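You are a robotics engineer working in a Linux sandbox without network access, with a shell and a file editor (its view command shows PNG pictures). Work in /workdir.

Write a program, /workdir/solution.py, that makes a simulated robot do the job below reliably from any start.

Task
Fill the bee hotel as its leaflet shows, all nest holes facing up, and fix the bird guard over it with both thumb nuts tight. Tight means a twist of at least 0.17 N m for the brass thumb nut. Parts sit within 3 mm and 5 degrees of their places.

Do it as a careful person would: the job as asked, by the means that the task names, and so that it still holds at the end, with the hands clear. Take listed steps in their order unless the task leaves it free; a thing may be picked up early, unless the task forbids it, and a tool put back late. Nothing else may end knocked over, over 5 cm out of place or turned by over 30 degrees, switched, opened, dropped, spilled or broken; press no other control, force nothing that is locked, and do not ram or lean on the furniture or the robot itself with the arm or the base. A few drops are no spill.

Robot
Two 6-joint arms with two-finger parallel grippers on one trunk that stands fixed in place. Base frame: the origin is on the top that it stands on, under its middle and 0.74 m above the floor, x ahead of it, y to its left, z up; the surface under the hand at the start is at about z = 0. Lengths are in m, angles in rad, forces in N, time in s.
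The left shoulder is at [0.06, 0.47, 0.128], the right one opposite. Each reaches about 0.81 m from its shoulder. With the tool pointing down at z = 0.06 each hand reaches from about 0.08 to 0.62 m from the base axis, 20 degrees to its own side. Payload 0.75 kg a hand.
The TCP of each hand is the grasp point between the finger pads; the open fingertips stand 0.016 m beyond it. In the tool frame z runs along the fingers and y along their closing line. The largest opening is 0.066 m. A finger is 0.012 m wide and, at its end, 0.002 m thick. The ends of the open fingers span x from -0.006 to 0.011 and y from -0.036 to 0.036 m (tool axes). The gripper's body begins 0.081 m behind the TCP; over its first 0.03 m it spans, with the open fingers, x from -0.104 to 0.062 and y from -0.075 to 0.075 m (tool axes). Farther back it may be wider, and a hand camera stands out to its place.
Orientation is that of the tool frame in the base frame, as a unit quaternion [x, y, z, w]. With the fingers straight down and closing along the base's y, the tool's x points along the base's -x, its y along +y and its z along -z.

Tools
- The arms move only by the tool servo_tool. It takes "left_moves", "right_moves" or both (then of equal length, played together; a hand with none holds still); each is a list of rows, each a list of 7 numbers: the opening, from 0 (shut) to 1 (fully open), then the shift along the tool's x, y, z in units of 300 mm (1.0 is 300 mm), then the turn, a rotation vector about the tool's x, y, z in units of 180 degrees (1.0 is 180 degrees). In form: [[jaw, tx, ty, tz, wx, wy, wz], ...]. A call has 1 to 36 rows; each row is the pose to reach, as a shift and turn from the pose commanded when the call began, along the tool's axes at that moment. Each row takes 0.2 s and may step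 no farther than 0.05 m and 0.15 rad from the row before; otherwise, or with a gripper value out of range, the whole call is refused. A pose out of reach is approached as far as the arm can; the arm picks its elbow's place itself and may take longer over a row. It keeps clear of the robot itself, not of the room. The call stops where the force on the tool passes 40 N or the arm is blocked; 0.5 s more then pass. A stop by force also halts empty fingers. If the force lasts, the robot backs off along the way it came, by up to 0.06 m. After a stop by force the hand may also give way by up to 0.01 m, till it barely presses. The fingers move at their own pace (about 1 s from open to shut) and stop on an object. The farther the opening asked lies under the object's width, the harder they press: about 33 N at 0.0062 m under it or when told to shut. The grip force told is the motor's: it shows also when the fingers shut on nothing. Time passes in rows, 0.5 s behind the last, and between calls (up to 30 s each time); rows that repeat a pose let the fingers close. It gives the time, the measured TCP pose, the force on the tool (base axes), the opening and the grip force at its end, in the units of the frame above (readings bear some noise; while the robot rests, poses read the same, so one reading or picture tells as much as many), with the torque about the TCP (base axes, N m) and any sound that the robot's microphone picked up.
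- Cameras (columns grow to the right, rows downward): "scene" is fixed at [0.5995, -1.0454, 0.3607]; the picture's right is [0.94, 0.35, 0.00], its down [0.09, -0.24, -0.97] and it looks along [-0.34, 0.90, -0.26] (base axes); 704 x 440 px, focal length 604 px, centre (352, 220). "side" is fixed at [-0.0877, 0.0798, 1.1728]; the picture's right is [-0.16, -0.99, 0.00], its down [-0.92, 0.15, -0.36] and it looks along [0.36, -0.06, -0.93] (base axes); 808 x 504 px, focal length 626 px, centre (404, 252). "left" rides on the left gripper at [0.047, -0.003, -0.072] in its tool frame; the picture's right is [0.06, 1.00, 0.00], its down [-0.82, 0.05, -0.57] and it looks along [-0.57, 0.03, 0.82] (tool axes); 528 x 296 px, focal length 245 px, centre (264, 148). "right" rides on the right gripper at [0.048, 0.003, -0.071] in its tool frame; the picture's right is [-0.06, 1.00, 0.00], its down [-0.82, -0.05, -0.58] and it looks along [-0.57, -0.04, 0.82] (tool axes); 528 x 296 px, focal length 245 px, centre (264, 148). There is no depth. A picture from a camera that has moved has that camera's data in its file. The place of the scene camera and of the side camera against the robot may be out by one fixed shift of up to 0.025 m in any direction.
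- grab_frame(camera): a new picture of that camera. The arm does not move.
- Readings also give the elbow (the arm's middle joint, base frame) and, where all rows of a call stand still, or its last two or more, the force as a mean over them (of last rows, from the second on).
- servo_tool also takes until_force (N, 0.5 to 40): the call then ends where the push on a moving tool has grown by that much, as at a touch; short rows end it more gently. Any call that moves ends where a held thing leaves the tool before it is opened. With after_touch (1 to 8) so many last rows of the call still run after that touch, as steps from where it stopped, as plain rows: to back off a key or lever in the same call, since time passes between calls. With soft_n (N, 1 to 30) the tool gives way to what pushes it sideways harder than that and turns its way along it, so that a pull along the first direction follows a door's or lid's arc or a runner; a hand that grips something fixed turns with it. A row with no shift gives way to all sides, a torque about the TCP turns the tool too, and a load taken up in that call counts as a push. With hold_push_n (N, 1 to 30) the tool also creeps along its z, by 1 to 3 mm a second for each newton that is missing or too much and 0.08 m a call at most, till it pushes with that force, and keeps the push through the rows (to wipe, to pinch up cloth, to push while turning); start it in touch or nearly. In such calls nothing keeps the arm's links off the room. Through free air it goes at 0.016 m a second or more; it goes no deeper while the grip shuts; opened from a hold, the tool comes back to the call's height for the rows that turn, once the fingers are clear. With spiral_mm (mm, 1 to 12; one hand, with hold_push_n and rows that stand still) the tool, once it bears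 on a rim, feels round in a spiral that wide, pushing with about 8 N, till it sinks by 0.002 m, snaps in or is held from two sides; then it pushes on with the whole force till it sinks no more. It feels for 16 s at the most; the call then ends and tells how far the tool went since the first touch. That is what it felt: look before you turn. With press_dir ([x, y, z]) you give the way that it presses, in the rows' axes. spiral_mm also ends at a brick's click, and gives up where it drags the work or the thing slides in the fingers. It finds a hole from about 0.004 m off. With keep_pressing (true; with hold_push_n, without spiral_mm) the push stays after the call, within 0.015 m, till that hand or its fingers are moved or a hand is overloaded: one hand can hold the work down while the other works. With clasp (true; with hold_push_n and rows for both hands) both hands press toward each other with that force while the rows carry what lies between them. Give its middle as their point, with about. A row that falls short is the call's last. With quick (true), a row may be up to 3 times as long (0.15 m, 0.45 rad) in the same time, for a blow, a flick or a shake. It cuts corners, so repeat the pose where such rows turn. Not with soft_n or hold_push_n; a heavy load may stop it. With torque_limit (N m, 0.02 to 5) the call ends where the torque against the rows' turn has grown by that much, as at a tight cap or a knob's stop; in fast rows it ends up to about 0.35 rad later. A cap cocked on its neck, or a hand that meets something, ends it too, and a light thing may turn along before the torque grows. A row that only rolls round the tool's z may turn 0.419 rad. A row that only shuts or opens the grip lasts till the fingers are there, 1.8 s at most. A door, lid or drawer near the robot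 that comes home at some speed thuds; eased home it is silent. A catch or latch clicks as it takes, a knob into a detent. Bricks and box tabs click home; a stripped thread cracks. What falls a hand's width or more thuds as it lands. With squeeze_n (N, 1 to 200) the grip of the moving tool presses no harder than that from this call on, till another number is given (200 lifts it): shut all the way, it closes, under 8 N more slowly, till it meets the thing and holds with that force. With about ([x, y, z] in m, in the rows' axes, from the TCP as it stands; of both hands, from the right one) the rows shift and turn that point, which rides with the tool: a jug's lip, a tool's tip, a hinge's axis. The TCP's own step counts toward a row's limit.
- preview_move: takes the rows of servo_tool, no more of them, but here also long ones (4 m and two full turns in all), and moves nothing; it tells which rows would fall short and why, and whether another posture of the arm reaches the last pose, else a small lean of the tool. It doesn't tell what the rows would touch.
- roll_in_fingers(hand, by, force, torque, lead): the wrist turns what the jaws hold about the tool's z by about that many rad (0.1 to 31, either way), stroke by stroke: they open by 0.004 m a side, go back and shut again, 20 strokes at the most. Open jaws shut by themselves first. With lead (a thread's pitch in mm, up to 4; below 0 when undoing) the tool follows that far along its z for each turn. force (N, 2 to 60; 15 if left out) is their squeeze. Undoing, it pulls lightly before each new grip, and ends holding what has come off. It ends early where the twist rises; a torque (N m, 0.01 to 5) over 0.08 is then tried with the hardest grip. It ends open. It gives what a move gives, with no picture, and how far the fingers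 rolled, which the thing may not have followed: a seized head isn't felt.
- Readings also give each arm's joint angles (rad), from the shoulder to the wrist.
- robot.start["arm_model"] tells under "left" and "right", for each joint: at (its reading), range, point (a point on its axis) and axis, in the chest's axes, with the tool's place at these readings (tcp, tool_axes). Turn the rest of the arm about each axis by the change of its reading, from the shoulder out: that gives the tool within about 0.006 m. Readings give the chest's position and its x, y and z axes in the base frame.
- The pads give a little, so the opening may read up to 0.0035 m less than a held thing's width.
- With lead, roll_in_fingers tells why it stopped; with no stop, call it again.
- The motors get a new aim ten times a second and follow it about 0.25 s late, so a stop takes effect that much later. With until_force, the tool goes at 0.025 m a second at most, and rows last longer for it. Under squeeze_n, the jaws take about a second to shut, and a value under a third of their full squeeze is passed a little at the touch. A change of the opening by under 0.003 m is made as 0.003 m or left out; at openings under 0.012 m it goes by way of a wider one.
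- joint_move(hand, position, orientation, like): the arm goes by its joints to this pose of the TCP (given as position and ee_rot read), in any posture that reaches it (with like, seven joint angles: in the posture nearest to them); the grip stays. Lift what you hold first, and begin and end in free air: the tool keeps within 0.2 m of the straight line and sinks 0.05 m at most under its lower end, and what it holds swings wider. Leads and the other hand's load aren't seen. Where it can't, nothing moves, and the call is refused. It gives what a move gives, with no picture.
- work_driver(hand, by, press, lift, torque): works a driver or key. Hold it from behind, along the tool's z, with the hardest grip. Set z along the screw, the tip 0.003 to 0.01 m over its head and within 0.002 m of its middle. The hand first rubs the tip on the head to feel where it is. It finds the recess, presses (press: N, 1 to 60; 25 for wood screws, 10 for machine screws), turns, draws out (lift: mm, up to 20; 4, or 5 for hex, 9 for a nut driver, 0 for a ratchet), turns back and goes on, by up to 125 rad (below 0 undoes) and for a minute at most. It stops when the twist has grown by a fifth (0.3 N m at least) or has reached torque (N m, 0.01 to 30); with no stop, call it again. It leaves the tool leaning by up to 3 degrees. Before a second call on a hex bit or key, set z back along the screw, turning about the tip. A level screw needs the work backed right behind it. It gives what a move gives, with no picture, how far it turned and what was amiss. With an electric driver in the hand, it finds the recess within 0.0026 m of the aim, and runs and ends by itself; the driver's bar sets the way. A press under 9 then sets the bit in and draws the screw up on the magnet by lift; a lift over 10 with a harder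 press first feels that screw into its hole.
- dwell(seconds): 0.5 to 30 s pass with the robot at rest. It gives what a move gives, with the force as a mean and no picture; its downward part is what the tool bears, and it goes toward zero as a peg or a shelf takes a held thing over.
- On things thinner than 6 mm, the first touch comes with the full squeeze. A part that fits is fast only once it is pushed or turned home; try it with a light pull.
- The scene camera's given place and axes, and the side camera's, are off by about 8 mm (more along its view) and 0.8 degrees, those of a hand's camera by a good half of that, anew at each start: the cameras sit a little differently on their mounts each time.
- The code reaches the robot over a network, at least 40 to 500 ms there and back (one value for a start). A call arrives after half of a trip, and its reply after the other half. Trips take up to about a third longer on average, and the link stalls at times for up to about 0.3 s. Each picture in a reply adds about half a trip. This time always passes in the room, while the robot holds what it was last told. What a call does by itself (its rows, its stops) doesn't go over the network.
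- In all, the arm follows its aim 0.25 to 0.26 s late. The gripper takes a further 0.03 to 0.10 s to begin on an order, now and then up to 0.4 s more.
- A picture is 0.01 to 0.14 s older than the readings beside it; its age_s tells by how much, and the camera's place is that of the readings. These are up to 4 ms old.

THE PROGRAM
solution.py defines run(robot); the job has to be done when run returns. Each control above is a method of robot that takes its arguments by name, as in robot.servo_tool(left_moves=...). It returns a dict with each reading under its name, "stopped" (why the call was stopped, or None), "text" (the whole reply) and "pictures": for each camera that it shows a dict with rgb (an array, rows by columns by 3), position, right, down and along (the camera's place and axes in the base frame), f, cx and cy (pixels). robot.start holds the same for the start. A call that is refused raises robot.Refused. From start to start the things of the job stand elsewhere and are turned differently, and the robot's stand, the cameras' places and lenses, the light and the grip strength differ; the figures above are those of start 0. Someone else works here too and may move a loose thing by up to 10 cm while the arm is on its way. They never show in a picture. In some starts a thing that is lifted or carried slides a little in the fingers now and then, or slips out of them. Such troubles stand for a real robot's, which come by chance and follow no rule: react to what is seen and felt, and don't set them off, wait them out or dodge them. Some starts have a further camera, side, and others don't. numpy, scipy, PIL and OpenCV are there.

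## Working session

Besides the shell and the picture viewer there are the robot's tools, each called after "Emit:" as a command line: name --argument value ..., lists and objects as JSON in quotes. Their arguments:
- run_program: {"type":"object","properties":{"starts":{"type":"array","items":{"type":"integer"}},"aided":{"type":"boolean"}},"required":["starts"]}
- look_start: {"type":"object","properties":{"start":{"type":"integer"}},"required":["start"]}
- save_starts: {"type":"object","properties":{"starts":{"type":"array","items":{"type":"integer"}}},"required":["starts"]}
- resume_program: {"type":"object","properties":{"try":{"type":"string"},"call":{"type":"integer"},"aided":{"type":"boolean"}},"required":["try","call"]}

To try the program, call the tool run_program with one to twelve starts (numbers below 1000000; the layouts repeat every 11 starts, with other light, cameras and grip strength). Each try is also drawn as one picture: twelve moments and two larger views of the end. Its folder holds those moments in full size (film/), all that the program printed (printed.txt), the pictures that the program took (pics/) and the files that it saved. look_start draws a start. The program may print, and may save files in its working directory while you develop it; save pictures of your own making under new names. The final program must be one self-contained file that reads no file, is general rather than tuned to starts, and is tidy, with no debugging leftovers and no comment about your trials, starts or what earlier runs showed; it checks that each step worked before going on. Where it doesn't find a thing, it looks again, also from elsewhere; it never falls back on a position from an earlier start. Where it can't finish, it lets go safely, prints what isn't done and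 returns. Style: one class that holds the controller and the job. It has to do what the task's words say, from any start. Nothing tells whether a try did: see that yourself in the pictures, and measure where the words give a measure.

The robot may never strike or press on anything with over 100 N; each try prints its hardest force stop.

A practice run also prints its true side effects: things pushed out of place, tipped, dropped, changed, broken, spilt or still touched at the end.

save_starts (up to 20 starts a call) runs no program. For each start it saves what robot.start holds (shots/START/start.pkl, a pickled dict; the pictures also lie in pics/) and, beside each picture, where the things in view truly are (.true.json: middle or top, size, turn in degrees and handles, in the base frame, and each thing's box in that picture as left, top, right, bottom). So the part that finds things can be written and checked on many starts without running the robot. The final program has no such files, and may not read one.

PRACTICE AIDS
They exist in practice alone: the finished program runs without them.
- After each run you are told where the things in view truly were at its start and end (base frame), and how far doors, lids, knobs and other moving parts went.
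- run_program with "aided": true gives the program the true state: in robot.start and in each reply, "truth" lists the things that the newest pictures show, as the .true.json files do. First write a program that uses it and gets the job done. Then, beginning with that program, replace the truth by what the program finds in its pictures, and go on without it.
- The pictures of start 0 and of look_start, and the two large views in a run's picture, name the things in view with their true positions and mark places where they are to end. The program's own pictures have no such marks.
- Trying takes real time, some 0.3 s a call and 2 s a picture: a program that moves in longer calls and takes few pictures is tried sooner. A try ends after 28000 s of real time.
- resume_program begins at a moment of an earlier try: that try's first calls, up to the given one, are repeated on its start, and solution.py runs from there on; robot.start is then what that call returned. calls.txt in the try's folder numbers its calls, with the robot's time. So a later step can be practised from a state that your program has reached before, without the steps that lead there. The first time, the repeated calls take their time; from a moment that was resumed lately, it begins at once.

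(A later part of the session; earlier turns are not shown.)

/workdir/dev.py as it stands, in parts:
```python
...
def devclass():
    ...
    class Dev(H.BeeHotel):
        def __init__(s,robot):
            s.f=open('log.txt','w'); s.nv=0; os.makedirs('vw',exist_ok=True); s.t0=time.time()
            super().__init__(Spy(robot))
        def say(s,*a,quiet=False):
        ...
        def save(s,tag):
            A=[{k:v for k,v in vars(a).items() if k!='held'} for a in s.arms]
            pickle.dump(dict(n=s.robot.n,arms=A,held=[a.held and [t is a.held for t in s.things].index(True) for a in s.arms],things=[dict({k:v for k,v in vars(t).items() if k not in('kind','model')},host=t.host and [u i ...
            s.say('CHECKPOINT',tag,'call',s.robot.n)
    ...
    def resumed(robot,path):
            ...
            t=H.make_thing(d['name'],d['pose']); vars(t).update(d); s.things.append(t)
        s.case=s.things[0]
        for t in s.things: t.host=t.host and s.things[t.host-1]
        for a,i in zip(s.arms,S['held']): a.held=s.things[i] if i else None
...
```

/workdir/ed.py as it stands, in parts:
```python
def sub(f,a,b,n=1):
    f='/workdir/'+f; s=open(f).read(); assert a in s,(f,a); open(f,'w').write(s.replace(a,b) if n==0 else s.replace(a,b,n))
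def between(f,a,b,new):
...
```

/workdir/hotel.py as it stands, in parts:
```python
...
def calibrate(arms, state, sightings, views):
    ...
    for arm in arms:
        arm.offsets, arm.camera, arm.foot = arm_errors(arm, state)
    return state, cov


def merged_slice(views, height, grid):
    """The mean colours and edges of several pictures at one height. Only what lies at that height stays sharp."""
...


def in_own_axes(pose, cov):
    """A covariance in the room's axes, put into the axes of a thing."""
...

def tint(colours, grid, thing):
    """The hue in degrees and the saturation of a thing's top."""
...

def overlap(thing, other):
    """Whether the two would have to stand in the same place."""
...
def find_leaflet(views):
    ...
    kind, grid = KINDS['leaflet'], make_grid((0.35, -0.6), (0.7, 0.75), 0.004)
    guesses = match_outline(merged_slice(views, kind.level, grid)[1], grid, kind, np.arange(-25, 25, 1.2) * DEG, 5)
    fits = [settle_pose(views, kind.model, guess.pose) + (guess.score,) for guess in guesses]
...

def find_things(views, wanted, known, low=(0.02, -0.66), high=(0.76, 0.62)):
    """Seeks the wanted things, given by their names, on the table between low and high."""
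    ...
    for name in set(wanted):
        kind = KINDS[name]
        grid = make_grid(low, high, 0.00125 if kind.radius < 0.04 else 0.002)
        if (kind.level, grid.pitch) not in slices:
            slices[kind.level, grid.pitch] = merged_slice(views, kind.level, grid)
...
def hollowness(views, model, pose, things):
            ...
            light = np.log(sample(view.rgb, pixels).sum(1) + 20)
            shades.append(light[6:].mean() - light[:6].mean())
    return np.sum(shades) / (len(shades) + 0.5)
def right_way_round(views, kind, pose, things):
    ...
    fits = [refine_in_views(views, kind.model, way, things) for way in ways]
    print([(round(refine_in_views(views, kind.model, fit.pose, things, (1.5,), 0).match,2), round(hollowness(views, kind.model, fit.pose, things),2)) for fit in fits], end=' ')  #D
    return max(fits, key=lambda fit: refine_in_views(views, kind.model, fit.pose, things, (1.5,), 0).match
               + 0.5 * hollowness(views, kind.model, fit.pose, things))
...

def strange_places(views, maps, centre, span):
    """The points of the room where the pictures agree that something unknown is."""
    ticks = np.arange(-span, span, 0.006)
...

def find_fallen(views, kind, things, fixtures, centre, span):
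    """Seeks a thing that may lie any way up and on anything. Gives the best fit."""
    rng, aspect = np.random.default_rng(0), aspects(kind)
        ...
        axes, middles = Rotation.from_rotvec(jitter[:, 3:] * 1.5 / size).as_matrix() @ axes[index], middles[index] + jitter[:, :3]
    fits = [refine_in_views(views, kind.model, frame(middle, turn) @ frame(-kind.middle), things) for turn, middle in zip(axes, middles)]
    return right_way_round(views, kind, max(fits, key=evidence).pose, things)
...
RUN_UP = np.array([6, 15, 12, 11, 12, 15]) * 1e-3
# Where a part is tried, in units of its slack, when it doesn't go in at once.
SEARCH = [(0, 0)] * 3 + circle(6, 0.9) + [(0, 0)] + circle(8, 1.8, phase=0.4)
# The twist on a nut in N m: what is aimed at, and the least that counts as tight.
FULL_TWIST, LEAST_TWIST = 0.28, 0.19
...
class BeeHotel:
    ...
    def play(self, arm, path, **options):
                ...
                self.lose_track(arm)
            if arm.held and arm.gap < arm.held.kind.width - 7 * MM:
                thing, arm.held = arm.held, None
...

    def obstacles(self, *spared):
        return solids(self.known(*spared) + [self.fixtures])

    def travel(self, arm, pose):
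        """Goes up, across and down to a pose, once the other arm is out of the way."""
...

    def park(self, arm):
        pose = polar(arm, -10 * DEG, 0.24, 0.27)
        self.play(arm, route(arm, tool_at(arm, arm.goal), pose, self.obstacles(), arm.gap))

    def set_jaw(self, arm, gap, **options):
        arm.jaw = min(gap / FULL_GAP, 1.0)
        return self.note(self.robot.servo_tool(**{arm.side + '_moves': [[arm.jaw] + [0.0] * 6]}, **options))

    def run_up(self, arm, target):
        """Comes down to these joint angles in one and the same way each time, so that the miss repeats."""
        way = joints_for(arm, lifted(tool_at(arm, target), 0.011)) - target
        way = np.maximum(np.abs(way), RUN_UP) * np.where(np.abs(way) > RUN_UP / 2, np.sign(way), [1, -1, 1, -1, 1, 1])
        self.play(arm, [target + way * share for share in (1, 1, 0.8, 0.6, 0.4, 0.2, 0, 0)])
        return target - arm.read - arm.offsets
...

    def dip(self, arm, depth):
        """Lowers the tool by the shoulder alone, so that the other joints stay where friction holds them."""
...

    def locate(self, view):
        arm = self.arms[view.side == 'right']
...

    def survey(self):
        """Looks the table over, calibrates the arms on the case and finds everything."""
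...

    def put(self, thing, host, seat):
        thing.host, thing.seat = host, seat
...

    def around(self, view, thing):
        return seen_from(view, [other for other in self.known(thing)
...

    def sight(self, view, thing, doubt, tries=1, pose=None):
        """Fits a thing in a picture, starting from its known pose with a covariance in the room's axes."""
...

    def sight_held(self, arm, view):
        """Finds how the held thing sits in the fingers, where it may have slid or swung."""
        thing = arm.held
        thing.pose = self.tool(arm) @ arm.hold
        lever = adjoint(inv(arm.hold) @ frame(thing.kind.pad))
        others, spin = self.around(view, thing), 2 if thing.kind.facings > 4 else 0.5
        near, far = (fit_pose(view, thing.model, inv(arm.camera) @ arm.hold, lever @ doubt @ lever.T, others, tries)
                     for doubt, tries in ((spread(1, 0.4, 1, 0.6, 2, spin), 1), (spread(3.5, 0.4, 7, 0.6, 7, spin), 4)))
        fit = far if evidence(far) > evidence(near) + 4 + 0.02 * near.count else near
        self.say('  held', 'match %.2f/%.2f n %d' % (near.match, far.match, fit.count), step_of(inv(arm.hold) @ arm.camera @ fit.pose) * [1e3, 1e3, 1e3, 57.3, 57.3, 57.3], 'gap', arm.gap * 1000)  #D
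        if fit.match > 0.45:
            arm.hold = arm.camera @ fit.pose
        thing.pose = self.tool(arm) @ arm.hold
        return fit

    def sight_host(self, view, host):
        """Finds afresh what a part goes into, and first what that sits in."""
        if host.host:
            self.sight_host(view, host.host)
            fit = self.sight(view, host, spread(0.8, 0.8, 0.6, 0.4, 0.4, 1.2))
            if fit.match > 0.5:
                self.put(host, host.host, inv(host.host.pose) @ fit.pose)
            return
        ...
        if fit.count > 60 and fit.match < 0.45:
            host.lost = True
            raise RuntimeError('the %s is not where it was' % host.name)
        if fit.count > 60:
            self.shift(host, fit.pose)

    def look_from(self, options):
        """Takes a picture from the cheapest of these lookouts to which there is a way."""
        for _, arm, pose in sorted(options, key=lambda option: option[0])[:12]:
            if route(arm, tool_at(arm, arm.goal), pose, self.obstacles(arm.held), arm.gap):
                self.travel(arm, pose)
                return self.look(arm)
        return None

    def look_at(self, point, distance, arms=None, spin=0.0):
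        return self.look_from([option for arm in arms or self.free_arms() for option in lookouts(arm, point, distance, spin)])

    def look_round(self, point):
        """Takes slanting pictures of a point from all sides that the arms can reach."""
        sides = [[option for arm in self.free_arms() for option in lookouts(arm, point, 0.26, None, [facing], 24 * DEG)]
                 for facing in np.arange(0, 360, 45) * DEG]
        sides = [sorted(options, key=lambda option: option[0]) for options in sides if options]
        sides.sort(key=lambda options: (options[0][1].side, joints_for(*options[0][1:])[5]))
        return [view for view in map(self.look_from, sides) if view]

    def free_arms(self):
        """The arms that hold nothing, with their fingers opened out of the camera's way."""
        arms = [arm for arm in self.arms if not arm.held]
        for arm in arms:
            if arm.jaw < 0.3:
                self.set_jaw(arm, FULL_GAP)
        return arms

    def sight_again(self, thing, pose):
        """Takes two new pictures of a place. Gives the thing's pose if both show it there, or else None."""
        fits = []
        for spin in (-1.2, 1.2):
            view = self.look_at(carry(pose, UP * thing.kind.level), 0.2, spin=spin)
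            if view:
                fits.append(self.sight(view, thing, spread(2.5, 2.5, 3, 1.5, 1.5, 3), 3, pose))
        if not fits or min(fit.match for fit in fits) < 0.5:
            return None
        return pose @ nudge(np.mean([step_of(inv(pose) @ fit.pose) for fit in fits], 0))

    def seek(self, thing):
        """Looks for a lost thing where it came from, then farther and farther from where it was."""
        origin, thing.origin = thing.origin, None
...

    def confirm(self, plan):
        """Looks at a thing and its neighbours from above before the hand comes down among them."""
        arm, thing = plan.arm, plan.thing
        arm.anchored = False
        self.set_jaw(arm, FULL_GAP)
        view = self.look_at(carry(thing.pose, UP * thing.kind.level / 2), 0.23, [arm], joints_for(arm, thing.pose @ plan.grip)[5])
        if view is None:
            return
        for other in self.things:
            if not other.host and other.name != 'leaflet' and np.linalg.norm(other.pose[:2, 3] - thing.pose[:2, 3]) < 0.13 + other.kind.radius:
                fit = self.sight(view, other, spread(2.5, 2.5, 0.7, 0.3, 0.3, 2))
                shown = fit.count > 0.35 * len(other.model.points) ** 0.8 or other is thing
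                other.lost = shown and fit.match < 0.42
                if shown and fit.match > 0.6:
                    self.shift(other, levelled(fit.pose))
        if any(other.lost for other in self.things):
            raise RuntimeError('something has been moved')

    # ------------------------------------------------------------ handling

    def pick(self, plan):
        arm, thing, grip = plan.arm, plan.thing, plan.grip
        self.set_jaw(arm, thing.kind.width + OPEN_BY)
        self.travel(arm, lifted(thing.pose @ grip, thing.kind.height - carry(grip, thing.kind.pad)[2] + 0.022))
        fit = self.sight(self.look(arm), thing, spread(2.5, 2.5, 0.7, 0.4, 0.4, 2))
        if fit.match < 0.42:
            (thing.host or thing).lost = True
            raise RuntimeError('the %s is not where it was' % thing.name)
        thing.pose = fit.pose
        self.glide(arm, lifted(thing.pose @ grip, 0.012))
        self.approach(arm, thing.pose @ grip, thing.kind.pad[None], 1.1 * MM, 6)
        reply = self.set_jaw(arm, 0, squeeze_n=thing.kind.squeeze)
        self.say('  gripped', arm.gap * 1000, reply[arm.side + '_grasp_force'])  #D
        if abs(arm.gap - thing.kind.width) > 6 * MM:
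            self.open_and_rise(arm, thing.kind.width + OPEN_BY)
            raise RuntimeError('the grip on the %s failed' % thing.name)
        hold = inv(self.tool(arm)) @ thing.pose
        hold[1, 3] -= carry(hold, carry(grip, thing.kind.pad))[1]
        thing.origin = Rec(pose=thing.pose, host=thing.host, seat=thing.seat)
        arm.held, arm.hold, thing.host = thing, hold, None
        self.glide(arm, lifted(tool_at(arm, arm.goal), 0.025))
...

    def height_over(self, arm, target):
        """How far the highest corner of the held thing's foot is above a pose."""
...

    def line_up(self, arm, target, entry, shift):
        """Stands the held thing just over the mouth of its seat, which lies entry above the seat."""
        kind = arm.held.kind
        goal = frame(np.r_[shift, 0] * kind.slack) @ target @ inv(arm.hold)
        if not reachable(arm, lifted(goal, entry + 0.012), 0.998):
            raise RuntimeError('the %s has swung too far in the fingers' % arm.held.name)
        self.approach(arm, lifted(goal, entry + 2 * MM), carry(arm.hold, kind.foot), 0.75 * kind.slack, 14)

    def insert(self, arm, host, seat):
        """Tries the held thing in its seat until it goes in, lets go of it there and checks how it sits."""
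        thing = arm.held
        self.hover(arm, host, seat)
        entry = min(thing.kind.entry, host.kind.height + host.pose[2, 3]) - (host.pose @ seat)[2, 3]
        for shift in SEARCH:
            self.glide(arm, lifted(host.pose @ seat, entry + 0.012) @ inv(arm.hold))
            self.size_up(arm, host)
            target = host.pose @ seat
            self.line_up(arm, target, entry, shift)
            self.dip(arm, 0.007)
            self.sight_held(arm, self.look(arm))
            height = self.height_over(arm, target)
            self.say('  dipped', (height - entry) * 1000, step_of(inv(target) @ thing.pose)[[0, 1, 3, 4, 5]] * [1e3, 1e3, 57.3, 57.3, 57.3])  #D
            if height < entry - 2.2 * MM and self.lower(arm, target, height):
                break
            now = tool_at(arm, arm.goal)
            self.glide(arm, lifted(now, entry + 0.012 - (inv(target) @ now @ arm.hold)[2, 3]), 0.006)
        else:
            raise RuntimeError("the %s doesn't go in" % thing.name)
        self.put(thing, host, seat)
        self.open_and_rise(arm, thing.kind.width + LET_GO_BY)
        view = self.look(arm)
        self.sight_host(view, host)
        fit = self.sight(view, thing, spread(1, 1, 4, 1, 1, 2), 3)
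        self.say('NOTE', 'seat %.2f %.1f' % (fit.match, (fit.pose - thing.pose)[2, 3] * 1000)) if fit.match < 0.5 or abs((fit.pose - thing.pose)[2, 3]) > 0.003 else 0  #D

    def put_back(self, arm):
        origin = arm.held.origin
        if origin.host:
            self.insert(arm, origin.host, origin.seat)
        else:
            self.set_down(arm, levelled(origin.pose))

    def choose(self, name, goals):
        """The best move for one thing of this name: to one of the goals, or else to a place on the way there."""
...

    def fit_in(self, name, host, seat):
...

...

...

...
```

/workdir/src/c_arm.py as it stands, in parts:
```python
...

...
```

```bash
cd /workdir && cat > /tmp/e2.py <<'EOF'
import sys; sys.path.insert(0,'/workdir')
from ed import *
F='src/e_job.py'
between(F,'# Where a part is tried','# The twist on a nut','''# Where a part is tried when it doesn't go in at once: along the pads and across them.
SEARCH = np.array([(0, 0), (0, 0), (1, 0), (-1, 0), (0, 0.7), (0, -0.7), (2, 0), (-2, 0), (1, 1), (-1, -1), (1, -1), (-1, 1),
                   (3, 0), (-3, 0)]) * MM
''')
sub(F,'''            if arm.held and arm.gap < arm.held.kind.width - 7 * MM:''','''            if arm.held and arm.gap < arm.plan.width - 7 * MM:''')
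sub('src/c_arm.py',"hold=None, width=None)","hold=None, plan=None)")
between(F,'    def obstacles(','    def travel(','''    def obstacles(self, *spared):
        return solids(self.known(self.case, *spared) + [self.case, self.fixtures])

''')
between(F,'    def park(','    def set_jaw(','''    def park(self, arm):
        pose = polar(arm, -10 * DEG, 0.24, 0.29)
        path = route(arm, tool_at(arm, arm.goal), pose, self.obstacles(arm.held), arm.gap)
        if path is None:
            self.rise(arm, max(0.22 - self.tool(arm)[2, 3], 0))
        self.play(arm, path or joint_line(arm, arm.goal, joints_for(arm, pose)))

    def rise(self, arm, height, step=0.012):
        pose = lifted(tool_at(arm, arm.goal), height)
        nearest = within_reach(arm, pose, np.zeros(3), 0.998)
        self.glide(arm, pose if nearest is None else nearest, step)

''')
between(F,'        self.play(arm, [target + way * share','    def dip(','''        return self.play(arm, [target + way * share for share in (1, 1, 0.8, 0.6, 0.4, 0.2, 0, 0)])

    def approach(self, arm, pose, points, tolerance, tries):
        """Repeats the run-up, trimming the command, until these points of the tool stand right."""
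        target = joints_for(arm, pose)
        fresh = not arm.trim.any()
        if fresh:
            arm.trim = joints_for(arm, lifted(pose, 3 * MM)) - target
        for attempt in range(tries):
            stopped = self.run_up(arm, target)['stopped']
            error = target - arm.read - arm.offsets
            miss = carry(self.tool(arm), points) - carry(pose, points)
            self.say('  run-up', 'err', error * 1000, 'miss', miss.mean(0) * 1000, np.abs(miss[:, :2]).max() * 1000, quiet=True)  #D
            if stopped or np.linalg.norm(miss.mean(0)) > (15 if attempt < 2 else 9) * MM:
                arm.trim = np.zeros(6)
                self.rise(arm, 0.03)
                raise RuntimeError('something is in the way of the %s hand' % arm.side)
            aside = np.linalg.norm(miss[:, :2], axis=1).max()
            if aside < tolerance * (1 + attempt / 10) and abs(miss[:, 2].mean()) < 1.8 * MM:
                break
            arm.trim = arm.trim + error * max(1 / (attempt + 3 - 1.7 * fresh), 0.2) * (attempt < tries - 1)
        self.say('  approached', attempt + 1, miss.mean(0) * 1000, np.abs(miss[:, :2]).max() * 1000)  #D

''')
between(F,'    def survey(','    def put(','''    def tour(self, turn=0.0):
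        """Takes pictures of the whole table from above with both hands, which start and end at their own sides."""
        views = []
        for arm in self.arms:
            self.set_jaw(arm, FULL_GAP)
            for inward, radius, spin, lean in SURVEY[arm.side]:
                self.swing(arm, polar(arm, inward * DEG + turn, radius, 0.29 + 0.03 * (lean > 0), spin * DEG, lean * DEG))
                views.append(self.look(arm))
            self.swing(arm, polar(arm, -10 * DEG, 0.24, 0.29))
        return views

    def find_case(self, views):
        """Calibrates the cameras on the fingers and the arms on the case. Tells if both arms saw enough of it."""
        sightings = [sight_fingers(arm, [view for view in views if view.side == arm.side]) for arm in self.arms]
        before = [arm.offsets for arm in self.arms]
        for arm, seen in zip(self.arms, sightings):
            arm.offsets, arm.camera, arm.foot = np.zeros(6), inv(seen.pose), np.eye(4)
        self.locate(*views)
        place, best_first = first_sight_of_case(views)
        state = calibrate(self.arms, np.r_[place, np.zeros(34)], sightings, best_first)
        self.say('calibrated', [sum(s.side == a.side for s in sightings) for a in self.arms], state[:3], np.array([np.linalg.norm(s.root @ step_of(inv(s.pose) @ case_in_view(self.arms, state, s.side, s.read))) for s in sightings]).round(1))  #D
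        for arm, offsets in zip(self.arms, before):
            arm.goal = arm.goal + arm.offsets - offsets
        self.locate(*views)
        self.case = make_thing('case', flat(*state[:3]))
        return min(sum(seen.side == arm.side for seen in sightings) for arm in self.arms) > 3

    def survey(self):
        """Looks the table over and finds everything. What it can't make out is noted as lost."""
        for arm in self.arms:
            self.anchor(arm)
            self.swing(arm, polar(arm, -10 * DEG, 0.24, 0.29))
        views = self.tour()
        if not self.find_case(views):
            views += self.tour(-9 * DEG)
            if not self.find_case(views):
                raise RuntimeError('the case is nowhere to be seen')
        self.things = [self.case] + find_leaflet(views)
        wanted = [name for name, kind in KINDS.items() if name not in ('case', 'leaflet', 'tube') for _ in range(kind.count)]
        for thing in find_things(views, wanted, self.things):
            thing.lost = thing.match < 0.62
            self.things.append(thing)
            wanted.remove(thing.name)
        for name in wanted:
            self.things.append(make_thing(name, self.case.pose))
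            self.things[-1].lost = True
        self.say('found', ' '.join('%s:%.2f' % (t.name[:4], getattr(t, 'match', 0)) for t in self.things))  #D
        for x in (-63, -21, 21, 63):
            self.things.append(make_thing('tube', np.eye(4)))
            self.put(self.things[-1], self.named('rack')[0], seat(x, 0, 0, 5))

    def named(self, name):
        return [thing for thing in self.things if thing.name == name]

    def sitter(self, host, seat):
        """The thing that sits in a seat, or None."""
        return next((thing for thing in self.known() if thing.host is host
                     and np.linalg.norm(thing.seat[:3, 3] - seat[:3, 3]) < 0.01), None)

''')
between(F,'    def locate(','    def tour(','''    def locate(self, *views):
        for view in views:
            arm = self.arms[view.side == 'right']
            view.camera = tool_at(arm, view.read + arm.offsets) @ arm.camera
            mask_fingers(view, arm.camera)

''')
sub('src/d_find.py',"        arm.offsets, arm.camera, arm.foot = arm_errors(arm, state)\n    return state, cov","        arm.offsets, arm.camera, arm.foot = arm_errors(arm, state)\n    return state")
between(F,'    def around(','    def around(self, view, thing)' if 0 else '    def sight(','''    def settle(self, thing, pose):
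        """Notes where a thing has been found: in one of its berths, upright on the table, or fallen."""
        thing.lost, thing.host, thing.pose = False, None, pose
        for host, seat in thing.berths:
            local = inv(host.pose) @ pose
            if np.linalg.norm(local[:3, 3] - seat[:3, 3]) < 3.5 * MM and tilt_of(local) < 5 * DEG:
                return self.put(thing, host, frame(seat[:3, 3], levelled(local)[:3, :3]))
        return self.shift(thing, levelled(pose) if stands(thing) else pose)

    def lose(self, thing):
        """Notes that a thing is not where it was thought to be."""
        thing.lost, thing.tried = True, []
        if thing.host:
            thing.berths.append((thing.host, thing.seat))
        return RuntimeError('the %s is not where it was' % thing.name)

    def around(self, view, thing):
        return seen_from(view, [other for other in self.known(thing)
                                if np.linalg.norm(other.pose[:2, 3] - thing.pose[:2, 3]) < 0.25])

''')
between(F,'    def sight_held(','    def sight_host(','''    def sight_held(self, arm, view):
        """Finds how the held thing sits in the fingers, where it may have slid or swung."""
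        thing, pad = arm.held, frame(arm.held.kind.pad)
        thing.pose = self.tool(arm) @ arm.hold
        lever = adjoint(inv(arm.hold) @ pad)
        others, spin = self.around(view, thing), 2 if thing.kind.facings > 4 else 0.5

        def fit_from(swing, doubt, tries):
            prior = inv(arm.camera) @ pad @ nudge([0, 0, 0, 0, swing, 0]) @ inv(pad) @ arm.hold
            return fit_pose(view, thing.model, prior, lever @ doubt @ lever.T, others, tries)

        wide = spread(3.5, 0.4, 7, 0.6, 7, spin)
        near, far = fit_from(0, spread(1, 0.4, 1, 0.6, 2, spin), 1), fit_from(0, wide, 4)
        if max(near.match, far.match) < 0.55:
            far = max([far] + [fit_from(swing, wide, 2) for swing in np.arange(-90, 91, 15) * DEG], key=evidence)
        fit = far if evidence(far) > evidence(near) + 4 + 0.02 * near.count else near
        self.say('  held', 'match %.2f/%.2f n %d' % (near.match, far.match, fit.count), step_of(inv(arm.hold) @ arm.camera @ fit.pose) * [1e3, 1e3, 1e3, 57.3, 57.3, 57.3], 'gap', arm.gap * 1000)  #D
        if fit.match > 0.45:
            arm.hold = arm.camera @ fit.pose
        thing.pose = self.tool(arm) @ arm.hold

''')
sub(F,'''            host.lost = True
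            raise RuntimeError('the %s is not where it was' % host.name)
''','''            raise self.lose(host)
''')
between(F,'    def look_from(','    def confirm(','''    def look_from(self, options):
        """Takes a picture from the cheapest of these lookouts to which there is a way."""
        for _, arm, pose in sorted(options, key=lambda option: option[0])[:12]:
            if route(arm, tool_at(arm, arm.goal), pose, self.obstacles(), FULL_GAP):
                self.travel(arm, pose)
                if arm.jaw < 1:
                    self.set_jaw(arm, FULL_GAP)
                return self.look(arm)
        return None

    def look_round(self, centre):
        """Takes slanting pictures of a place from all sides that the arms can reach."""
        point = np.r_[centre, 0.1 if np.linalg.norm(centre - self.case.pose[:2, 3]) < 0.12 else 0.03]
        sides = [[option for arm in self.arms for option in lookouts(arm, point, 0.26, None, [facing], 20 * DEG)]
                 for facing in np.arange(0, 360, 45) * DEG]
        sides = [sorted(options, key=lambda option: option[0]) for options in sides if options]
        sides.sort(key=lambda options: (options[0][1].side, joints_for(*options[0][1:])[5]))
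        return [view for view in map(self.look_from, sides) if view]

    def review(self, views, centre):
        """Checks the things near a place, and seeks there all that are lost, the most telling fit first."""
        for thing in self.known():
            near = np.linalg.norm(thing.pose[:2, 3] - centre) < 0.16 + thing.kind.radius
            if near and not thing.host and thing.name != 'leaflet':
                fit = refine_in_views(views, thing.model, thing.pose, self.known(thing))
                self.say('  review', thing.name, 'match %.2f n %d' % (fit.match, fit.count), step_of(inv(thing.pose) @ fit.pose) * [1e3, 1e3, 1e3, 57.3, 57.3, 57.3])  #D
                if fit.count > 100 and fit.match < 0.5:
                    self.lose(thing)
                elif fit.count > 100 and fit.match > 0.6:
                    self.settle(thing, fit.pose)
        for _ in self.things:
            lost = [thing for thing in self.things if thing.lost and not (thing.host and thing.host.lost)]
            fits = [(find_anyhow(views, thing, self.known(), self.fixtures, centre), thing) for thing in lost]
            self.say('SEEK', [(t.name, round(float(f.match), 2), f.count, (carry(f.pose, t.kind.middle) * 1000).round(), round(tilt_of(f.pose) / DEG)) for f, t in fits]) if fits else 0  #D
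            fits = [(fit, thing) for fit, thing in fits if fit.match > 0.56 and fit.count > 60]
            if not fits:
                break
            fit, thing = max(fits, key=lambda each: each[0].match)
            self.settle(thing, fit.pose)

    def seek(self, thing):
        """Looks for a thing from all round where it was, and then wherever something unknown shows on the table."""
        start = centre = carry(thing.pose, thing.kind.middle)[:2]
        visited, views, kept = [], [], []
        while len(visited) < 8:
            ring = self.look_round(centre)
            views, kept = views + ring, kept + ring
            visited.append(centre)
            self.lose(thing)
            if kept:
                self.review(kept, centre)
            if not thing.lost:
                centre = carry(thing.pose, thing.kind.middle)[:2]
                if stands(thing) or np.linalg.norm(centre - visited[-1]) < 0.05 or len(kept) > len(ring):
                    return
                continue
            if len(visited) == 2:
                for arm in self.arms:
                    self.park(arm)
                views += self.tour()
            places = [place for place in unknown_places(views, self.known(), self.fixtures)
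                      if min(np.linalg.norm(place - each) for each in visited) > 0.07]
            places = places or [place for place in start + circle(6, 0.16)
                                if min(np.linalg.norm(place - each) for each in visited) > 0.07] or [start]
            centre, kept = min(places, key=lambda place: np.linalg.norm(place - start)), []
        self.peek()  #D
        raise RuntimeError('the %s is nowhere to be seen' % thing.name)

''')
between(F,'    def confirm(','    def height_over(','''    def confirm(self, plan):
        """Looks at a thing and its neighbours from above before the hand comes down among them."""
        arm, thing = plan.arm, plan.thing
        arm.anchored = False
        spin = joints_for(arm, thing.pose @ plan.grip)[5]
        view = self.look_from(lookouts(arm, carry(thing.pose, UP * thing.kind.level / 2), 0.23, spin))
        for other in self.known() if view else []:
            near = np.linalg.norm(other.pose[:2, 3] - thing.pose[:2, 3]) < 0.13 + other.kind.radius
            if near and not other.host and stands(other):
                fit = self.sight(view, other, spread(2.5, 2.5, 0.7, 0.3, 0.3, 2))
                shown = fit.count > 0.35 * len(other.model.points) ** 0.8 or other is thing
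                if shown and fit.match < 0.42:
                    raise self.lose(other)
                if shown and fit.match > 0.6:
                    self.shift(other, levelled(fit.pose))

    # ------------------------------------------------------------ handling

    def pick(self, plan):
        arm, thing, grip = plan.arm, plan.thing, plan.grip
        point = carry(grip, thing.kind.pad)
        depth = heights(thing.kind, thing.pose).max() - carry(thing.pose, point)[2]
        self.set_jaw(arm, plan.opening)
        thing.tried.append((arm.side, thing.pose @ grip))
        self.travel(arm, backed(thing.pose @ grip, depth + 0.022))
        fit = self.sight(self.look(arm), thing, spread(2.5, 2.5, 0.7, 0.4, 0.4, 2))
        if fit.match < 0.42:
            if thing.host:
                self.lose(thing.host)
            raise self.lose(thing)
        thing.pose = fit.pose
        self.glide(arm, backed(thing.pose @ grip, 0.012))
        self.approach(arm, thing.pose @ grip, thing.kind.pad[None], 1.1 * MM, 6)
        reply = self.set_jaw(arm, 0, squeeze_n=thing.kind.squeeze)
        self.say('  gripped', arm.gap * 1000, reply[arm.side + '_grasp_force'])  #D
        if abs(arm.gap - plan.width) > 6 * MM:
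            self.open_and_rise(arm, plan.opening)
            raise RuntimeError('the grip on the %s failed' % thing.name)
        hold = inv(self.tool(arm)) @ thing.pose
        hold[1, 3] -= carry(hold, point)[1]
        thing.berths = [(thing.host, thing.seat)] if thing.host else []
        arm.held, arm.hold, arm.plan, thing.host = thing, hold, plan, None
        self.rise(arm, 0.025)
        self.sight_held(arm, self.look(arm))

    def open_and_rise(self, arm, gap, rise=0.035):
        arm.held = None
        self.set_jaw(arm, gap)
        self.rise(arm, rise)

    def set_down(self, arm, pose):
        """Puts the held thing on the table."""
        thing = arm.held
        self.travel(arm, lifted(pose, 0.02) @ inv(arm.hold))
        self.sight_held(arm, self.look(arm))
        goal = pose @ inv(arm.hold)
        if not reachable(arm, goal, 0.998) or room_for(self.obstacles(thing), goal, arm.plan.opening, [4 * MM]) <= 0:
            raise RuntimeError('the %s has swung too far in the fingers' % thing.name)
        self.approach(arm, lifted(goal, 3 * MM), carry(arm.hold, thing.kind.corners), 2.5 * MM, 4)
        self.glide(arm, lifted(goal, -2 * MM), 0.003)
        thing.pose = kept_level(pose, step_of(inv(pose) @ self.tool(arm) @ arm.hold))
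        self.open_and_rise(arm, arm.plan.opening)

    def put_aside(self, arm):
        """Puts the held thing on a free place, as near to upright as it can be, and finds it there afresh."""
        thing, plan, planes = arm.held, arm.plan, self.obstacles(arm.held)
        plan.grip, spots = inv(arm.hold), spots_for(self.arms, thing.kind, planes)
        rests = (plan_rest(self.arms, plan, planes, spots, turns, tool_at(arm, arm.goal)) for turns in range(3))
        rest = next(filter(None, rests), None) or plan_as_it_hangs(plan, self.tool(arm) @ arm.hold, planes, spots)
        if not rest:
            raise RuntimeError('there is no place for the %s' % thing.name)
        self.say('  aside', thing.name, (carry(rest.goal, thing.kind.middle) * 1000).round(), 'tilt', tilt_of(rest.goal) / DEG)  #D
        self.set_down(arm, rest.goal)
        self.seek(thing)

    def stand_up(self, thing):
        """Brings a fallen thing nearer to standing upright. Tells if there was a way."""
        planes = self.obstacles(thing)
        spots = spots_for(self.arms, thing.kind, planes)
        plan = next(filter(None, (plan_righting(self.arms, thing, planes, spots, turns) for turns in range(3))), None)
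        self.say('STEP', 'up', thing.name, *((plan.arm.side, 'lean %.0f' % (np.arccos(-(thing.pose @ plan.grip)[2, 2]) / DEG), 'tilt', tilt_of(thing.pose) / DEG, tilt_of(plan.goal) / DEG, 'cost', plan.cost) if plan else ('left lean 99',)))  #D
        if plan:
            self.pick(plan)
            self.put_aside(plan.arm)
        return bool(plan)

''')
between(F,'    def line_up(','    def choose(','''    def line_up(self, arm, target, entry, shift):
        """Stands the held thing just over the mouth of its seat, which lies entry above the seat."""
        kind, goal = arm.held.kind, target @ inv(arm.hold)
        goal = frame(shift @ [np.cross(goal[:3, 1], UP), goal[:3, 1]]) @ goal
        if not reachable(arm, lifted(goal, entry + 0.012), 0.998):
            raise RuntimeError('the %s has swung too far in the fingers' % arm.held.name)
        self.approach(arm, lifted(goal, entry + 2 * MM), carry(arm.hold, kind.foot), 0.75 * kind.slack, 14)

    def work_in(self, arm, host, seat):
        """Tries the held thing in its seat until it goes in. Tells if it has."""
        thing, jams = arm.held, 0
        entry = min(thing.kind.entry, host.kind.height + host.pose[2, 3]) - (host.pose @ seat)[2, 3]
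        for shift in SEARCH:
            self.glide(arm, lifted(host.pose @ seat, entry + 0.012) @ inv(arm.hold))
            self.size_up(arm, host)
            target = host.pose @ seat
            self.line_up(arm, target, entry, shift)
            self.dip(arm, 0.007)
            self.sight_held(arm, self.look(arm))
            height = self.height_over(arm, target)
            self.say('  dipped', (height - entry) * 1000, step_of(inv(target) @ thing.pose)[[0, 1, 3, 4, 5]] * [1e3, 1e3, 57.3, 57.3, 57.3])  #D
            if height < entry - 2.2 * MM:
                if self.lower(arm, target, height):
                    return True
                jams += 1
            self.rise(arm, entry + 0.012 - (inv(target) @ tool_at(arm, arm.goal) @ arm.hold)[2, 3], 0.006)
            if jams > 4:
                break
        return False

    def insert(self, arm, host, seat):
        """Brings the held thing into its seat, lets go of it there and checks how it sits."""
        thing = arm.held
        thing.berths.append((host, seat))
        self.hover(arm, host, seat)
        if not self.work_in(arm, host, seat):
            raise RuntimeError("the %s doesn't go in" % thing.name)
        self.put(thing, host, seat)
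        self.open_and_rise(arm, thing.kind.width + LET_GO_BY)
        view = self.look(arm)
        self.sight_host(view, host)
        fit = self.sight(view, thing, spread(1, 1, 3, 1, 1, 2), 3)
        if fit.match < 0.5 or fit.pose[2, 3] > thing.pose[2, 3] + 3 * MM:
            self.say('NOTE', 'seat %.2f %.1f' % (fit.match, (fit.pose - thing.pose)[2, 3] * 1000))  #D
            self.seek(thing)

''')
sub(F,"        things, kind = self.loose(name), KINDS[name]\n","        kind = KINDS[name]\n        things = [thing for thing in self.named(name) if stands(thing) and (not thing.host or thing.host.name == 'rack')]\n")
between(F,'    def fit_in(','    # ------------------------------------------------------------ the nuts','''    def fit_in(self, name, host, seat):
        """Takes one thing of this name to its seat, or to a place on the way. Tells if the seat is filled."""
        if not self.sitter(host, seat):
            plan = self.choose(name, turned_ways(host.pose @ seat, KINDS[name].folds))
            turned = inv(host.pose) @ plan.goal
            self.confirm(plan)
            self.pick(plan)
            if plan.goal[2, 3] > 5 * MM:
                self.insert(plan.arm, host, turned)
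            else:
                self.set_down(plan.arm, plan.goal)
                plan.thing.tried = []
        return bool(self.sitter(host, seat))

''')
sub(F,"            raise RuntimeError('the nut is not on its stud')\n","            raise self.lose(nut)\n")
between(F,'    def screw(',None,'''    def run_down(self, arm, nut, swing, idle):
        """Gives a nut one stroke with a light grip, and notes the twists of idle turning. Tells if it came to a stop."""
        self.stroke(arm, nut, -swing, MM, 16)
        start, stopped = carry(self.tool(arm), NUT_PAD), False
        for spin in np.linspace(-swing, swing, int(swing / 0.72) + 2)[1:]:
            reply = self.turn_wrist(arm, spin, torque_limit=0.1)
            drift = np.linalg.norm((carry(self.tool(arm), NUT_PAD) - start)[:2])
            self.say('  turned', spin, reply['twist'], drift * 1000, quiet=True)  #D
            stopped = bool(reply['stopped']) or reply['twist'] > np.median(idle) + 0.07 or drift > 3 * MM
            if stopped:
                break
            idle.append(reply['twist'])
        self.open_and_rise(arm, NUT_GAP, 0.016)
        return stopped

    def screw(self, nut):
        """Runs a nut down its stud by strokes of the wrist, and tightens it. Tells if it is tight."""
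        poses = [(arm, turning_pose(arm, nut)) for arm in self.arms]
        options = [(pose[2, 2] + 0.01 * stretch(arm, pose), arm, pose) for arm, pose in poses if pose is not None]
        if not options:
            raise RuntimeError('no arm reaches the nut')
        _, arm, pose = min(options, key=lambda option: option[0])
        lean = np.linalg.norm(pose[:2, 2])
        swing = 2.85 if lean < SKEW else np.arcsin(SKEW / lean)
        self.say('STEP screw', arm.side, 'lean %.0f' % (lean / DEG), swing)  #D
        self.set_jaw(arm, NUT_GAP)
        self.travel(arm, lifted(pose, 0.02))
        idle = [0.06]
        for _ in range(int(30 / swing) + 4):
            if self.run_down(arm, nut, swing, idle) or nut.seat[2, 3] < (CLAMP - 0.5) * MM:
                twist = self.tighten(arm, nut, np.median(idle))
                for _ in range(2):
                    if 0.1 < twist < FULL_TWIST:
                        twist = max(twist, self.tighten(arm, nut, np.median(idle)))
                if twist > LEAST_TWIST:
                    if self.sight_nut(arm, nut) < 2.2 * MM:
                        return True
                    self.stroke(arm, nut, swing, MM, 200)
                    self.turn_wrist(arm, -swing)
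                    self.open_and_rise(arm, NUT_GAP, 0.016)
        return False

    def fasten(self, stud):
        return self.fit_in('nut', self.case, stud) and self.screw(self.sitter(self.case, stud))

    # ------------------------------------------------------------ the whole job

    def clear_up(self):
        """Puts down what a hand still holds, finds what is lost and stands up what has fallen. Tells if there was any."""
        for arm in self.arms:
            if arm.held:
                self.put_aside(arm)
        for thing in self.things:
            if thing.lost:
                self.seek(thing)
        return any(self.stand_up(thing) for thing in self.known() if thing.kind.turns and not stands(thing))

    def persist(self, step, *arguments):
        """Repeats a step until it has worked."""
        reason = 'it did not work'
        for _ in range(14):
            try:
                if not self.clear_up() and step(*arguments):
                    return
            except (RuntimeError, self.robot.Refused) as trouble:
                reason = trouble
                self.say('TROUBLE', trouble)  #D
                self.peek()  #D
                if 'nowhere' in str(trouble): break  #D
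        raise RuntimeError(reason)

    def steps(self):
        """The leaflet's steps in their order: what each achieves, the method that does it and its arguments."""
        holder = self.named('tube holder')[0]
        steps = [(name + ' in the case', self.fit_in, name, self.case, place) for name, place in FILLING]
        steps += [('tube in the holder', self.fit_in, 'tube', holder, seat(x, y, 0, 16))
                  for x, y in rectangle(-HOLE_XY, HOLE_XY, -HOLE_XY, HOLE_XY)]
        steps.append(('guard on the posts', self.fit_in, 'guard', self.case, seat(0, 0, 0, POST)))
        return steps + [('nut tight on its stud', self.fasten, seat(x, 0, 0, THREAD)) for x in (-POST_X, POST_X)]

    def withdraw(self):
        """Lets go of whatever a hand still holds, just over the table, and takes both hands out of the way."""
        for arm in self.arms:
            try:
                if arm.held:
                    self.put_aside(arm)
                self.park(arm)
            except (RuntimeError, self.robot.Refused) as trouble:
                print('The %s hand has not withdrawn (%s).' % (arm.side, trouble))

    def work(self):
        left = [('the whole job',)]
        try:
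            self.survey()
            left = self.steps()
            left = left[self.first:]  #D
            while left:
                self.save(17 - len(left))  #D
                self.persist(*left[0][1:])
                left.pop(0)
        except (RuntimeError, self.robot.Refused) as trouble:
            print('Not done: %s (%s).' % (', '.join(step[0] for step in left), trouble))
        self.save(20)  #D
        if self.things:
            self.withdraw()


def run(robot):
    BeeHotel(robot).work()
''')
# planner additions
sub('src/c_arm.py','''def turning_pose(''','''def spots_for(arms, kind, planes):
    """Free places for a thing that may lie on its side."""
    return (free_spots(arms, max(kind.radius, kind.height / 2), planes) + free_spots(arms, 0.02, planes))[:6]


def plan_as_it_hangs(plan, pose, planes, spots):
    """Where to let a thing down, unturned, until it or the hand nearly touches the table."""
    kind, hand = plan.thing.kind, hand_balls(plan.opening)
    for x, y in spots:
        goal = frame((x, y, 0) - carry(pose, kind.middle)) @ pose
        goal = lifted(goal, -min(heights(kind, goal).min(), (moved(goal @ plan.grip, hand) @ (0, 0, 1, -1)).min() - MM))
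        if strain(plan.arm, goal @ plan.grip, 0.03) < np.inf and room_for(planes, goal @ plan.grip, plan.opening, [0]) > 0:
            return Rec(goal=goal)
    return None


def turning_pose(''')
# finding
between('src/d_find.py','def tint(','def overlap(','')
between('src/d_find.py','def find_things(',None,'''def level_guesses(views, names, known, low, high):
    """Things of these names as they might stand upright on the table between low and high, each with its match."""
    fields, guesses = {}, []
    for name in sorted(set(names)):
        kind = KINDS[name]
        grid = make_grid(low, high, 0.00125 if kind.radius < 0.04 else 0.002)
        if (kind.level, grid.pitch) not in fields:
            fields[kind.level, grid.pitch] = merged_edges(views, kind.level, grid)
        yaws = np.arange(0, 2 * np.pi / kind.folds, 1.8 * grid.pitch / kind.radius)
        tried = 0
        for guess in match_outline(fields[kind.level, grid.pitch], grid, kind, yaws, 40):
            thing = make_thing(name, guess.pose)
            if tried < 3 + names.count(name) and not any(overlap(thing, other) for other in known):
                tried += 1
                thing.pose, thing.match = settle_pose(views, kind.model, guess.pose, known)
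                thing.score = guess.score
                guesses.append(thing)
    return guesses


def find_things(views, names, known):
    """Seeks the things of these names on the table, the best fits first and no two in one place."""
    guesses = level_guesses(views, names, known, (0.02, -0.66), (0.76, 0.62))
    found, wanted = [], list(names)
    for thing in sorted(guesses, key=lambda guess: -guess.match - 0.5 * guess.score):
        if thing.name in wanted and not any(overlap(thing, other) for other in found):
            found.append(thing)
            wanted.remove(thing.name)
    return found
''')
between('src/d_find.py','def merged_slice(','def in_own_axes(','''def merged_edges(views, height, grid):
    """The mean edges of several pictures at one height. Only what lies at that height stays sharp."""
    edges, total = 0, np.full(grid.size[::-1], 1e-3, np.float32)
    for view in views:
        image, weight = level_slice(view, height, grid)
        weight = weight ** 1.5
        edges, total = edges + slice_edges(image) * weight[..., None], total + weight
    return edges / total[..., None]


''')
sub('src/d_find.py',"merged_slice(views, kind.level, grid)[1]","merged_edges(views, kind.level, grid)")
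H='src/d_hull.py'
sub(H,"shades.append(light[6:].mean() - light[:6].mean())","shades.append(light[6:].mean() - light[:6].mean() - 0.08)")
between(H,"    print([(round(refine","    return max(fits, key=lambda fit: refine_in_views",'')
sub(H,'''def find_fallen(views, kind, things, fixtures, centre, span):
    """Seeks a thing that may lie any way up and on anything. Gives the best fit."""''','''def fallen_guesses(views, kind, things, fixtures, centre):
    """Poses near a place in which a kind of thing might lie, any way up and on anything."""''')
sub(H,"strange_places(views, maps, centre, span)\n    places","strange_places(views, maps, centre, 0.3)\n    places")
between(H,"    fits = [refine_in_views(views, kind.model, frame(middle, turn)",None,'''    return [frame(middle, turn) @ frame(-kind.middle) for turn, middle in zip(axes, middles)]


def unknown_places(views, things, fixtures):
    """The middles of the patches where something unknown lies on the table."""
    points = strange_places(views, silhouettes(views, things + [fixtures]), (0.3, 0), 0.66)[:, :2] if views else []
    places = []
    while len(points) > 3:
        near = np.linalg.norm(points - points[:, None], axis=2)
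        lead = np.argmax((near < 0.02).sum(1))
        if (near[lead] < 0.02).sum() > 3:
            places.append(points[near[lead] < 0.02].mean(0))
        points = points[near[lead] > 0.05]
    return places


def intrudes(kind, pose, things):
    """Whether a thing at this pose would lie largely inside others."""
    planes = solids(things)
    points = carry(pose, np.concatenate([(hull + hull.mean(0)) / 2 for hull in kind.model.hulls]))
    return np.mean(((planes[..., :3] @ points.T - planes[..., 3:]).max(1) < -MM).any(0)) > 0.3


def find_anyhow(views, thing, things, fixtures, centre):
    """The best fit of a lost thing: where it was, in one of its berths, or near a place, upright or fallen."""
    kind = thing.kind
    poses = [thing.pose] + [host.pose @ seat for host, seat in thing.berths]
    span = 0.2 + kind.radius
    poses += [guess.pose for guess in level_guesses(views, [thing.name], things, centre - span, centre + span)]
    if kind.turns:
        poses += fallen_guesses(views, kind, things, fixtures, centre)
    others = [other for other in things if not any(other is host for host, _ in thing.berths)] + [fixtures]
    fits = [refine_in_views(views, kind.model, pose, things) for pose in poses]
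    for fit in fits:
        fit.match *= not intrudes(kind, fit.pose, others)
    best = max(fits, key=evidence)
    return right_way_round(views, kind, best.pose, things) if kind.turns and best.match > 0.45 else best
''')
sub('dev.py',"        def __init__(s,robot):\n            s.f=open('log.txt','w'); s.nv","        first=0\n        def __init__(s,robot):\n            s.f=open('log.txt','w'); s.nv")
sub('dev.py',"if k!='held'}","if k not in('held','plan')}")
sub('dev.py',"if k not in('kind','model')}","if k not in('kind','model','berths')}")
sub('dev.py',"        s.case=s.things[0]\n","        s.case=s.things[0]; s.survey=lambda:None\n")
EOF
python /tmp/e2.py && ./build.sh && cat > t21.py <<'EOF'
from dv import *
from hotel import *
from mont import mont
import sys,time,sv
np.set_printoptions(precision=2,suppress=True,linewidth=170)
F=drops(sys.argv[1]); out=[]
for i in map(int,sys.argv[2:]) if sys.argv[2:] else range(len(F)):
    d=load(F[i]); K=[t for t in d.things if not t.lost]; th=d.thing; c=th.pose[:2,3].copy()
    t=time.time(); f=find_anyhow(d.views,th,K,d.fixtures,c); t1=time.time()-t
    U=unknown_places(d.views,K,d.fixtures)
    th.pose=f.pose; th.lost=False
    print(i,F[i][9:16],d.name,'%.0fs'%t1,'match %.2f n %d'%(f.match,f.count),'mid',(carry(f.pose,th.kind.middle)*1e3).round(),'tilt %.0f'%(tilt_of(f.pose)/DEG),'unk',[tuple(int(x) for x in u*1e3) for u in U],flush=True)
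    if not stands(th) and f.match>.56:
        P=solids(K+[d.fixtures]); t=time.time(); S=spots_for(d.arms,th.kind,P)
        for k in range(3):
            p=plan_righting(d.arms,th,P,S,k)
            if p: print('   plan turns',k,p.arm.side,'cost %.1f'%p.cost,'room %.1f'%(p.room or 0),'lean %.0f -> %.0f'%tuple(np.arccos(-(x@p.grip)[2,2])/DEG for x in (th.pose,p.goal)),(carry(p.grip,[.0025,0,.009])*1e3).round(),(carry(p.goal,th.kind.middle)*1e3).round(),'%.0fs'%(time.time()-t)); break
        else: print('   NO PLAN %.0fs'%(time.time()-t))
EOF
python t21.py '018_start*'
```

```text
0 start0/ long divider 6s match 0.83 n 1709 mid [187. 292.  31.] tilt 0 unk [(186, 228), (186, 318), (162, 424)]
1 start0/ oak block 6s match 0.90 n 484 mid [ 351. -212.   39.] tilt 179 unk [(329, -206), (268, -189)]
   plan turns 1 right cost 2.7 room 0.0 lean 50 -> 41 [-4.  0. 37.] [100. 175.  24.] 4s
2 start0/ tube 5s match 0.79 n 390 mid [ 173. -202.   30.] tilt 90 unk [(328, -209), (409, -180), (195, -175)]
   plan turns 1 right cost 2.7 room 0.0 lean 15 -> 15 [-3.  4. 57.] [150.  25.   6.] 9s
3 start0/ nut 5s match 0.17 n 19 mid [569. -47.   6.] tilt 0 unk [(334, -220), (522, -232)]
4 start0/ birch log 3s match 0.71 n 289 mid [ 589. -100.   37.] tilt 179 unk [(604, -119), (559, -85)]
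   plan turns 1 right cost 2.9 room 0.0 lean 40 -> 51 [ 0. -0. 28.] [100. 175.  25.] 3s
5 start0/ loft 7s match 0.90 n 1964 mid [290. 292.  41.] tilt 0 unk [(153, 318), (274, 348), (150, 213), (272, 240), (195, 259), (306, 291), (177, 374), (168, 510)]
6 start1/ short divider 5s match 0.75 n 1036 mid [ 367. -179.   31.] tilt 0 unk [(363, -161), (369, -232)]
7 start1/ reed bundle 6s match 0.70 n 1200 mid [ 486. -193.   25.] tilt 90 unk [(478, -192), (317, -221), (329, -147)]
   plan turns 1 right cost 2.1 room 0.0 lean 20 -> 20 [ 0. -0. 65.] [ 125. -200.   23.] 5s
8 start1/ tube 4s match 0.83 n 356 mid [ 256. -200.   23.] tilt 66 unk [(329, -147), (468, -205), (316, -221), (528, -239), (255, -221)]
   plan turns 0 right cost 0.2 room 0.0 lean 15 -> 51 [-0. -0. 42.] [ 125. -200.   42.] 0s
9 start2/ tube holder 5s match 0.78 n 797 mid [ 503. -218.   24.] tilt 90 unk [(479, -220), (538, -195), (677, 171)]
   plan turns 1 right cost 0.0 room 0.0 lean 0 -> 0 [ 0. -0. 38.] [ 125. -100.   24.] 2s
10 start2/ bamboo bundle 5s match 0.78 n 492 mid [531. -48.  25.] tilt 89 unk [(509, -57), (673, 180), (572, -62), (588, 183)]
   plan turns 1 right cost 0.5 room 0.0 lean 35 -> 34 [ 0. -0. 40.] [ 125. -100.   22.] 3s
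11 start2/ short divider 4s match 0.81 n 940 mid [ 446. -131.    7.] tilt 89 unk [(508, -60), (420, -103), (438, -180), (481, -238), (575, -41), (545, -221), (476, -132), (507, -181)]
   plan turns 1 right cost 3.8 room 0.0 lean 40 -> 50 [-19.   2.  30.] [ 125. -125.   62.] 4s
12 start2/ tube 4s match 0.93 n 280 mid [ 257. -238.   47.] tilt 0 unk [(419, -163), (481, -238), (438, -89), (530, -180), (480, -134), (255, -238), (528, -70), (591, -163)]
   plan turns 0 right cost 0.0 room 0.0 lean 0 -> 0 [ 0.  0. 42.] [ 125. -100.   42.] 2s
13 start2/ nut 4s match 0.84 n 339 mid [259. -51.   7.] tilt 1 unk [(418, -103), (587, -240), (480, -193), (498, -60), (258, -53), (536, -215), (424, -177), (478, -124)]
14 start2/ long divider 5s match 0.83 n 1840 mid [213. 367.  31.] tilt 0 unk [(210, 318), (210, 408)]
15 start3/ long divider 5s match 0.89 n 1518 mid [243. 373.   7.] tilt 90 unk [(211, 298), (240, 409), (294, 440), (256, 346)]
   plan turns 1 left cost 1.9 room 0.0 lean 40 -> 50 [-3.  4. 30.] [150.   0.  94.] 4s
16 start3/ tube 5s match 0.94 n 320 mid [ 251. -236.   48.] tilt 1 unk []
   plan turns 0 right cost 0.0 room 0.0 lean 0 -> 1 [ 0.  0. 42.] [150. -25.  42.] 2s
17 start3/ nut 4s match 0.87 n 252 mid [ 140. -127.    6.] tilt 1 unk [(139, -128)]
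18 start3/ birch log 5s match 0.70 n 382 mid [ 382. -228.   23.] tilt 89 unk [(240, -311), (436, -478), (360, -235), (300, -295), (420, -240), (249, -236)]
   plan turns 1 right cost 0.0 room 0.0 lean 10 -> 11 [-0. -0. 40.] [150. -25.  24.] 5s
19 start3/ loft 6s match 0.86 n 2056 mid [180. 197.  41.] tilt 0 unk [(208, 333), (180, 180), (179, 258), (239, 392), (289, 450), (218, 125), (238, 285)]
```

```bash
cd /workdir && cat > drv_drop.py <<'EOF'
import sys,traceback,os,pickle
sys.path.insert(0,'/workdir')
from hotel import *
from dev import *
def run(robot):
    Dev,resumed=devclass(); B=Dev(robot); st=int(os.getcwd().split('start')[-1]); rng=np.random.default_rng(st+100)
    B.survey(); B.save(0)
    names=[['oak block','tube','long divider'],['short divider','reed bundle','nut'],['tube','birch log','loft'],['nut','bamboo bundle','tube']][st%4]
    try:
      for name in names:
        plan=cheapest(plan_move(a,t,[t.pose],0.03,B.obstacles(t)) for t in B.named(name) if not t.lost and stands(t) for a in B.arms)
        arm,t=plan.arm,plan.thing
        B.confirm(plan); B.pick(plan); h=rng.uniform(0.07,0.13)
        P=within_reach(arm,lifted(tool_at(arm,arm.goal),h),np.zeros(3)); B.glide(arm,P)
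        P=within_reach(arm,frame(np.r_[(np.array([.3,0])-P[:2,3])*.15,0])@P@nudge([0,0,0,rng.uniform(-.4,.4),rng.uniform(-.4,.4),0]),np.zeros(3)); B.glide(arm,P)
        t.pose=B.tool(arm)@arm.hold; arm.held=None; t.lost=True; arm.jaw=1.0
        B.glide(arm,within_reach(arm,frame(np.r_[rng.normal(size=2)*0.02,0.01])@P,np.zeros(3)))
        B.say('STEP drop',name,'left lean 0'); B.peek(); B.save('d%d'%B.robot.n)
        try: B.persist(lambda:True)
        except RuntimeError as e: B.say('TROUBLE gave up',e); t.lost=False; t.pose=flat(2,2)
        B.say('NOTE','stands' if stands(t) else 'NOT STANDING'); B.peek()
    except Exception: B.say('TROUBLE crash',traceback.format_exc())
    B.dump()
EOF
cp drv_drop.py solution.py; sed -i "s/m=re.search(r'STEP (.\*) (left|right) lean (\\\\d+)',l); cur=\[f\"{w\[0\]}:{m\[1\]\[:4\]/m=re.search(r'STEP (.*) (left|right) lean (\\\\d+)',l); cur=[f\"{w[0]}:{m[1][:7 if m[1][:2] in('up','dr') else 4]/" lg.py; grep -n "STEP" lg.py
```

```text
8:        if w[2]=='STEP':
9:            m=re.search(r'STEP (.*) (left|right) lean (\d+)',l); cur=[f"{w[0]}:{m[1][:7 if m[1][:2] in('up','dr') else 4].strip()}{m[2][0].upper()}{m[3]}"]; out.append(cur)
```

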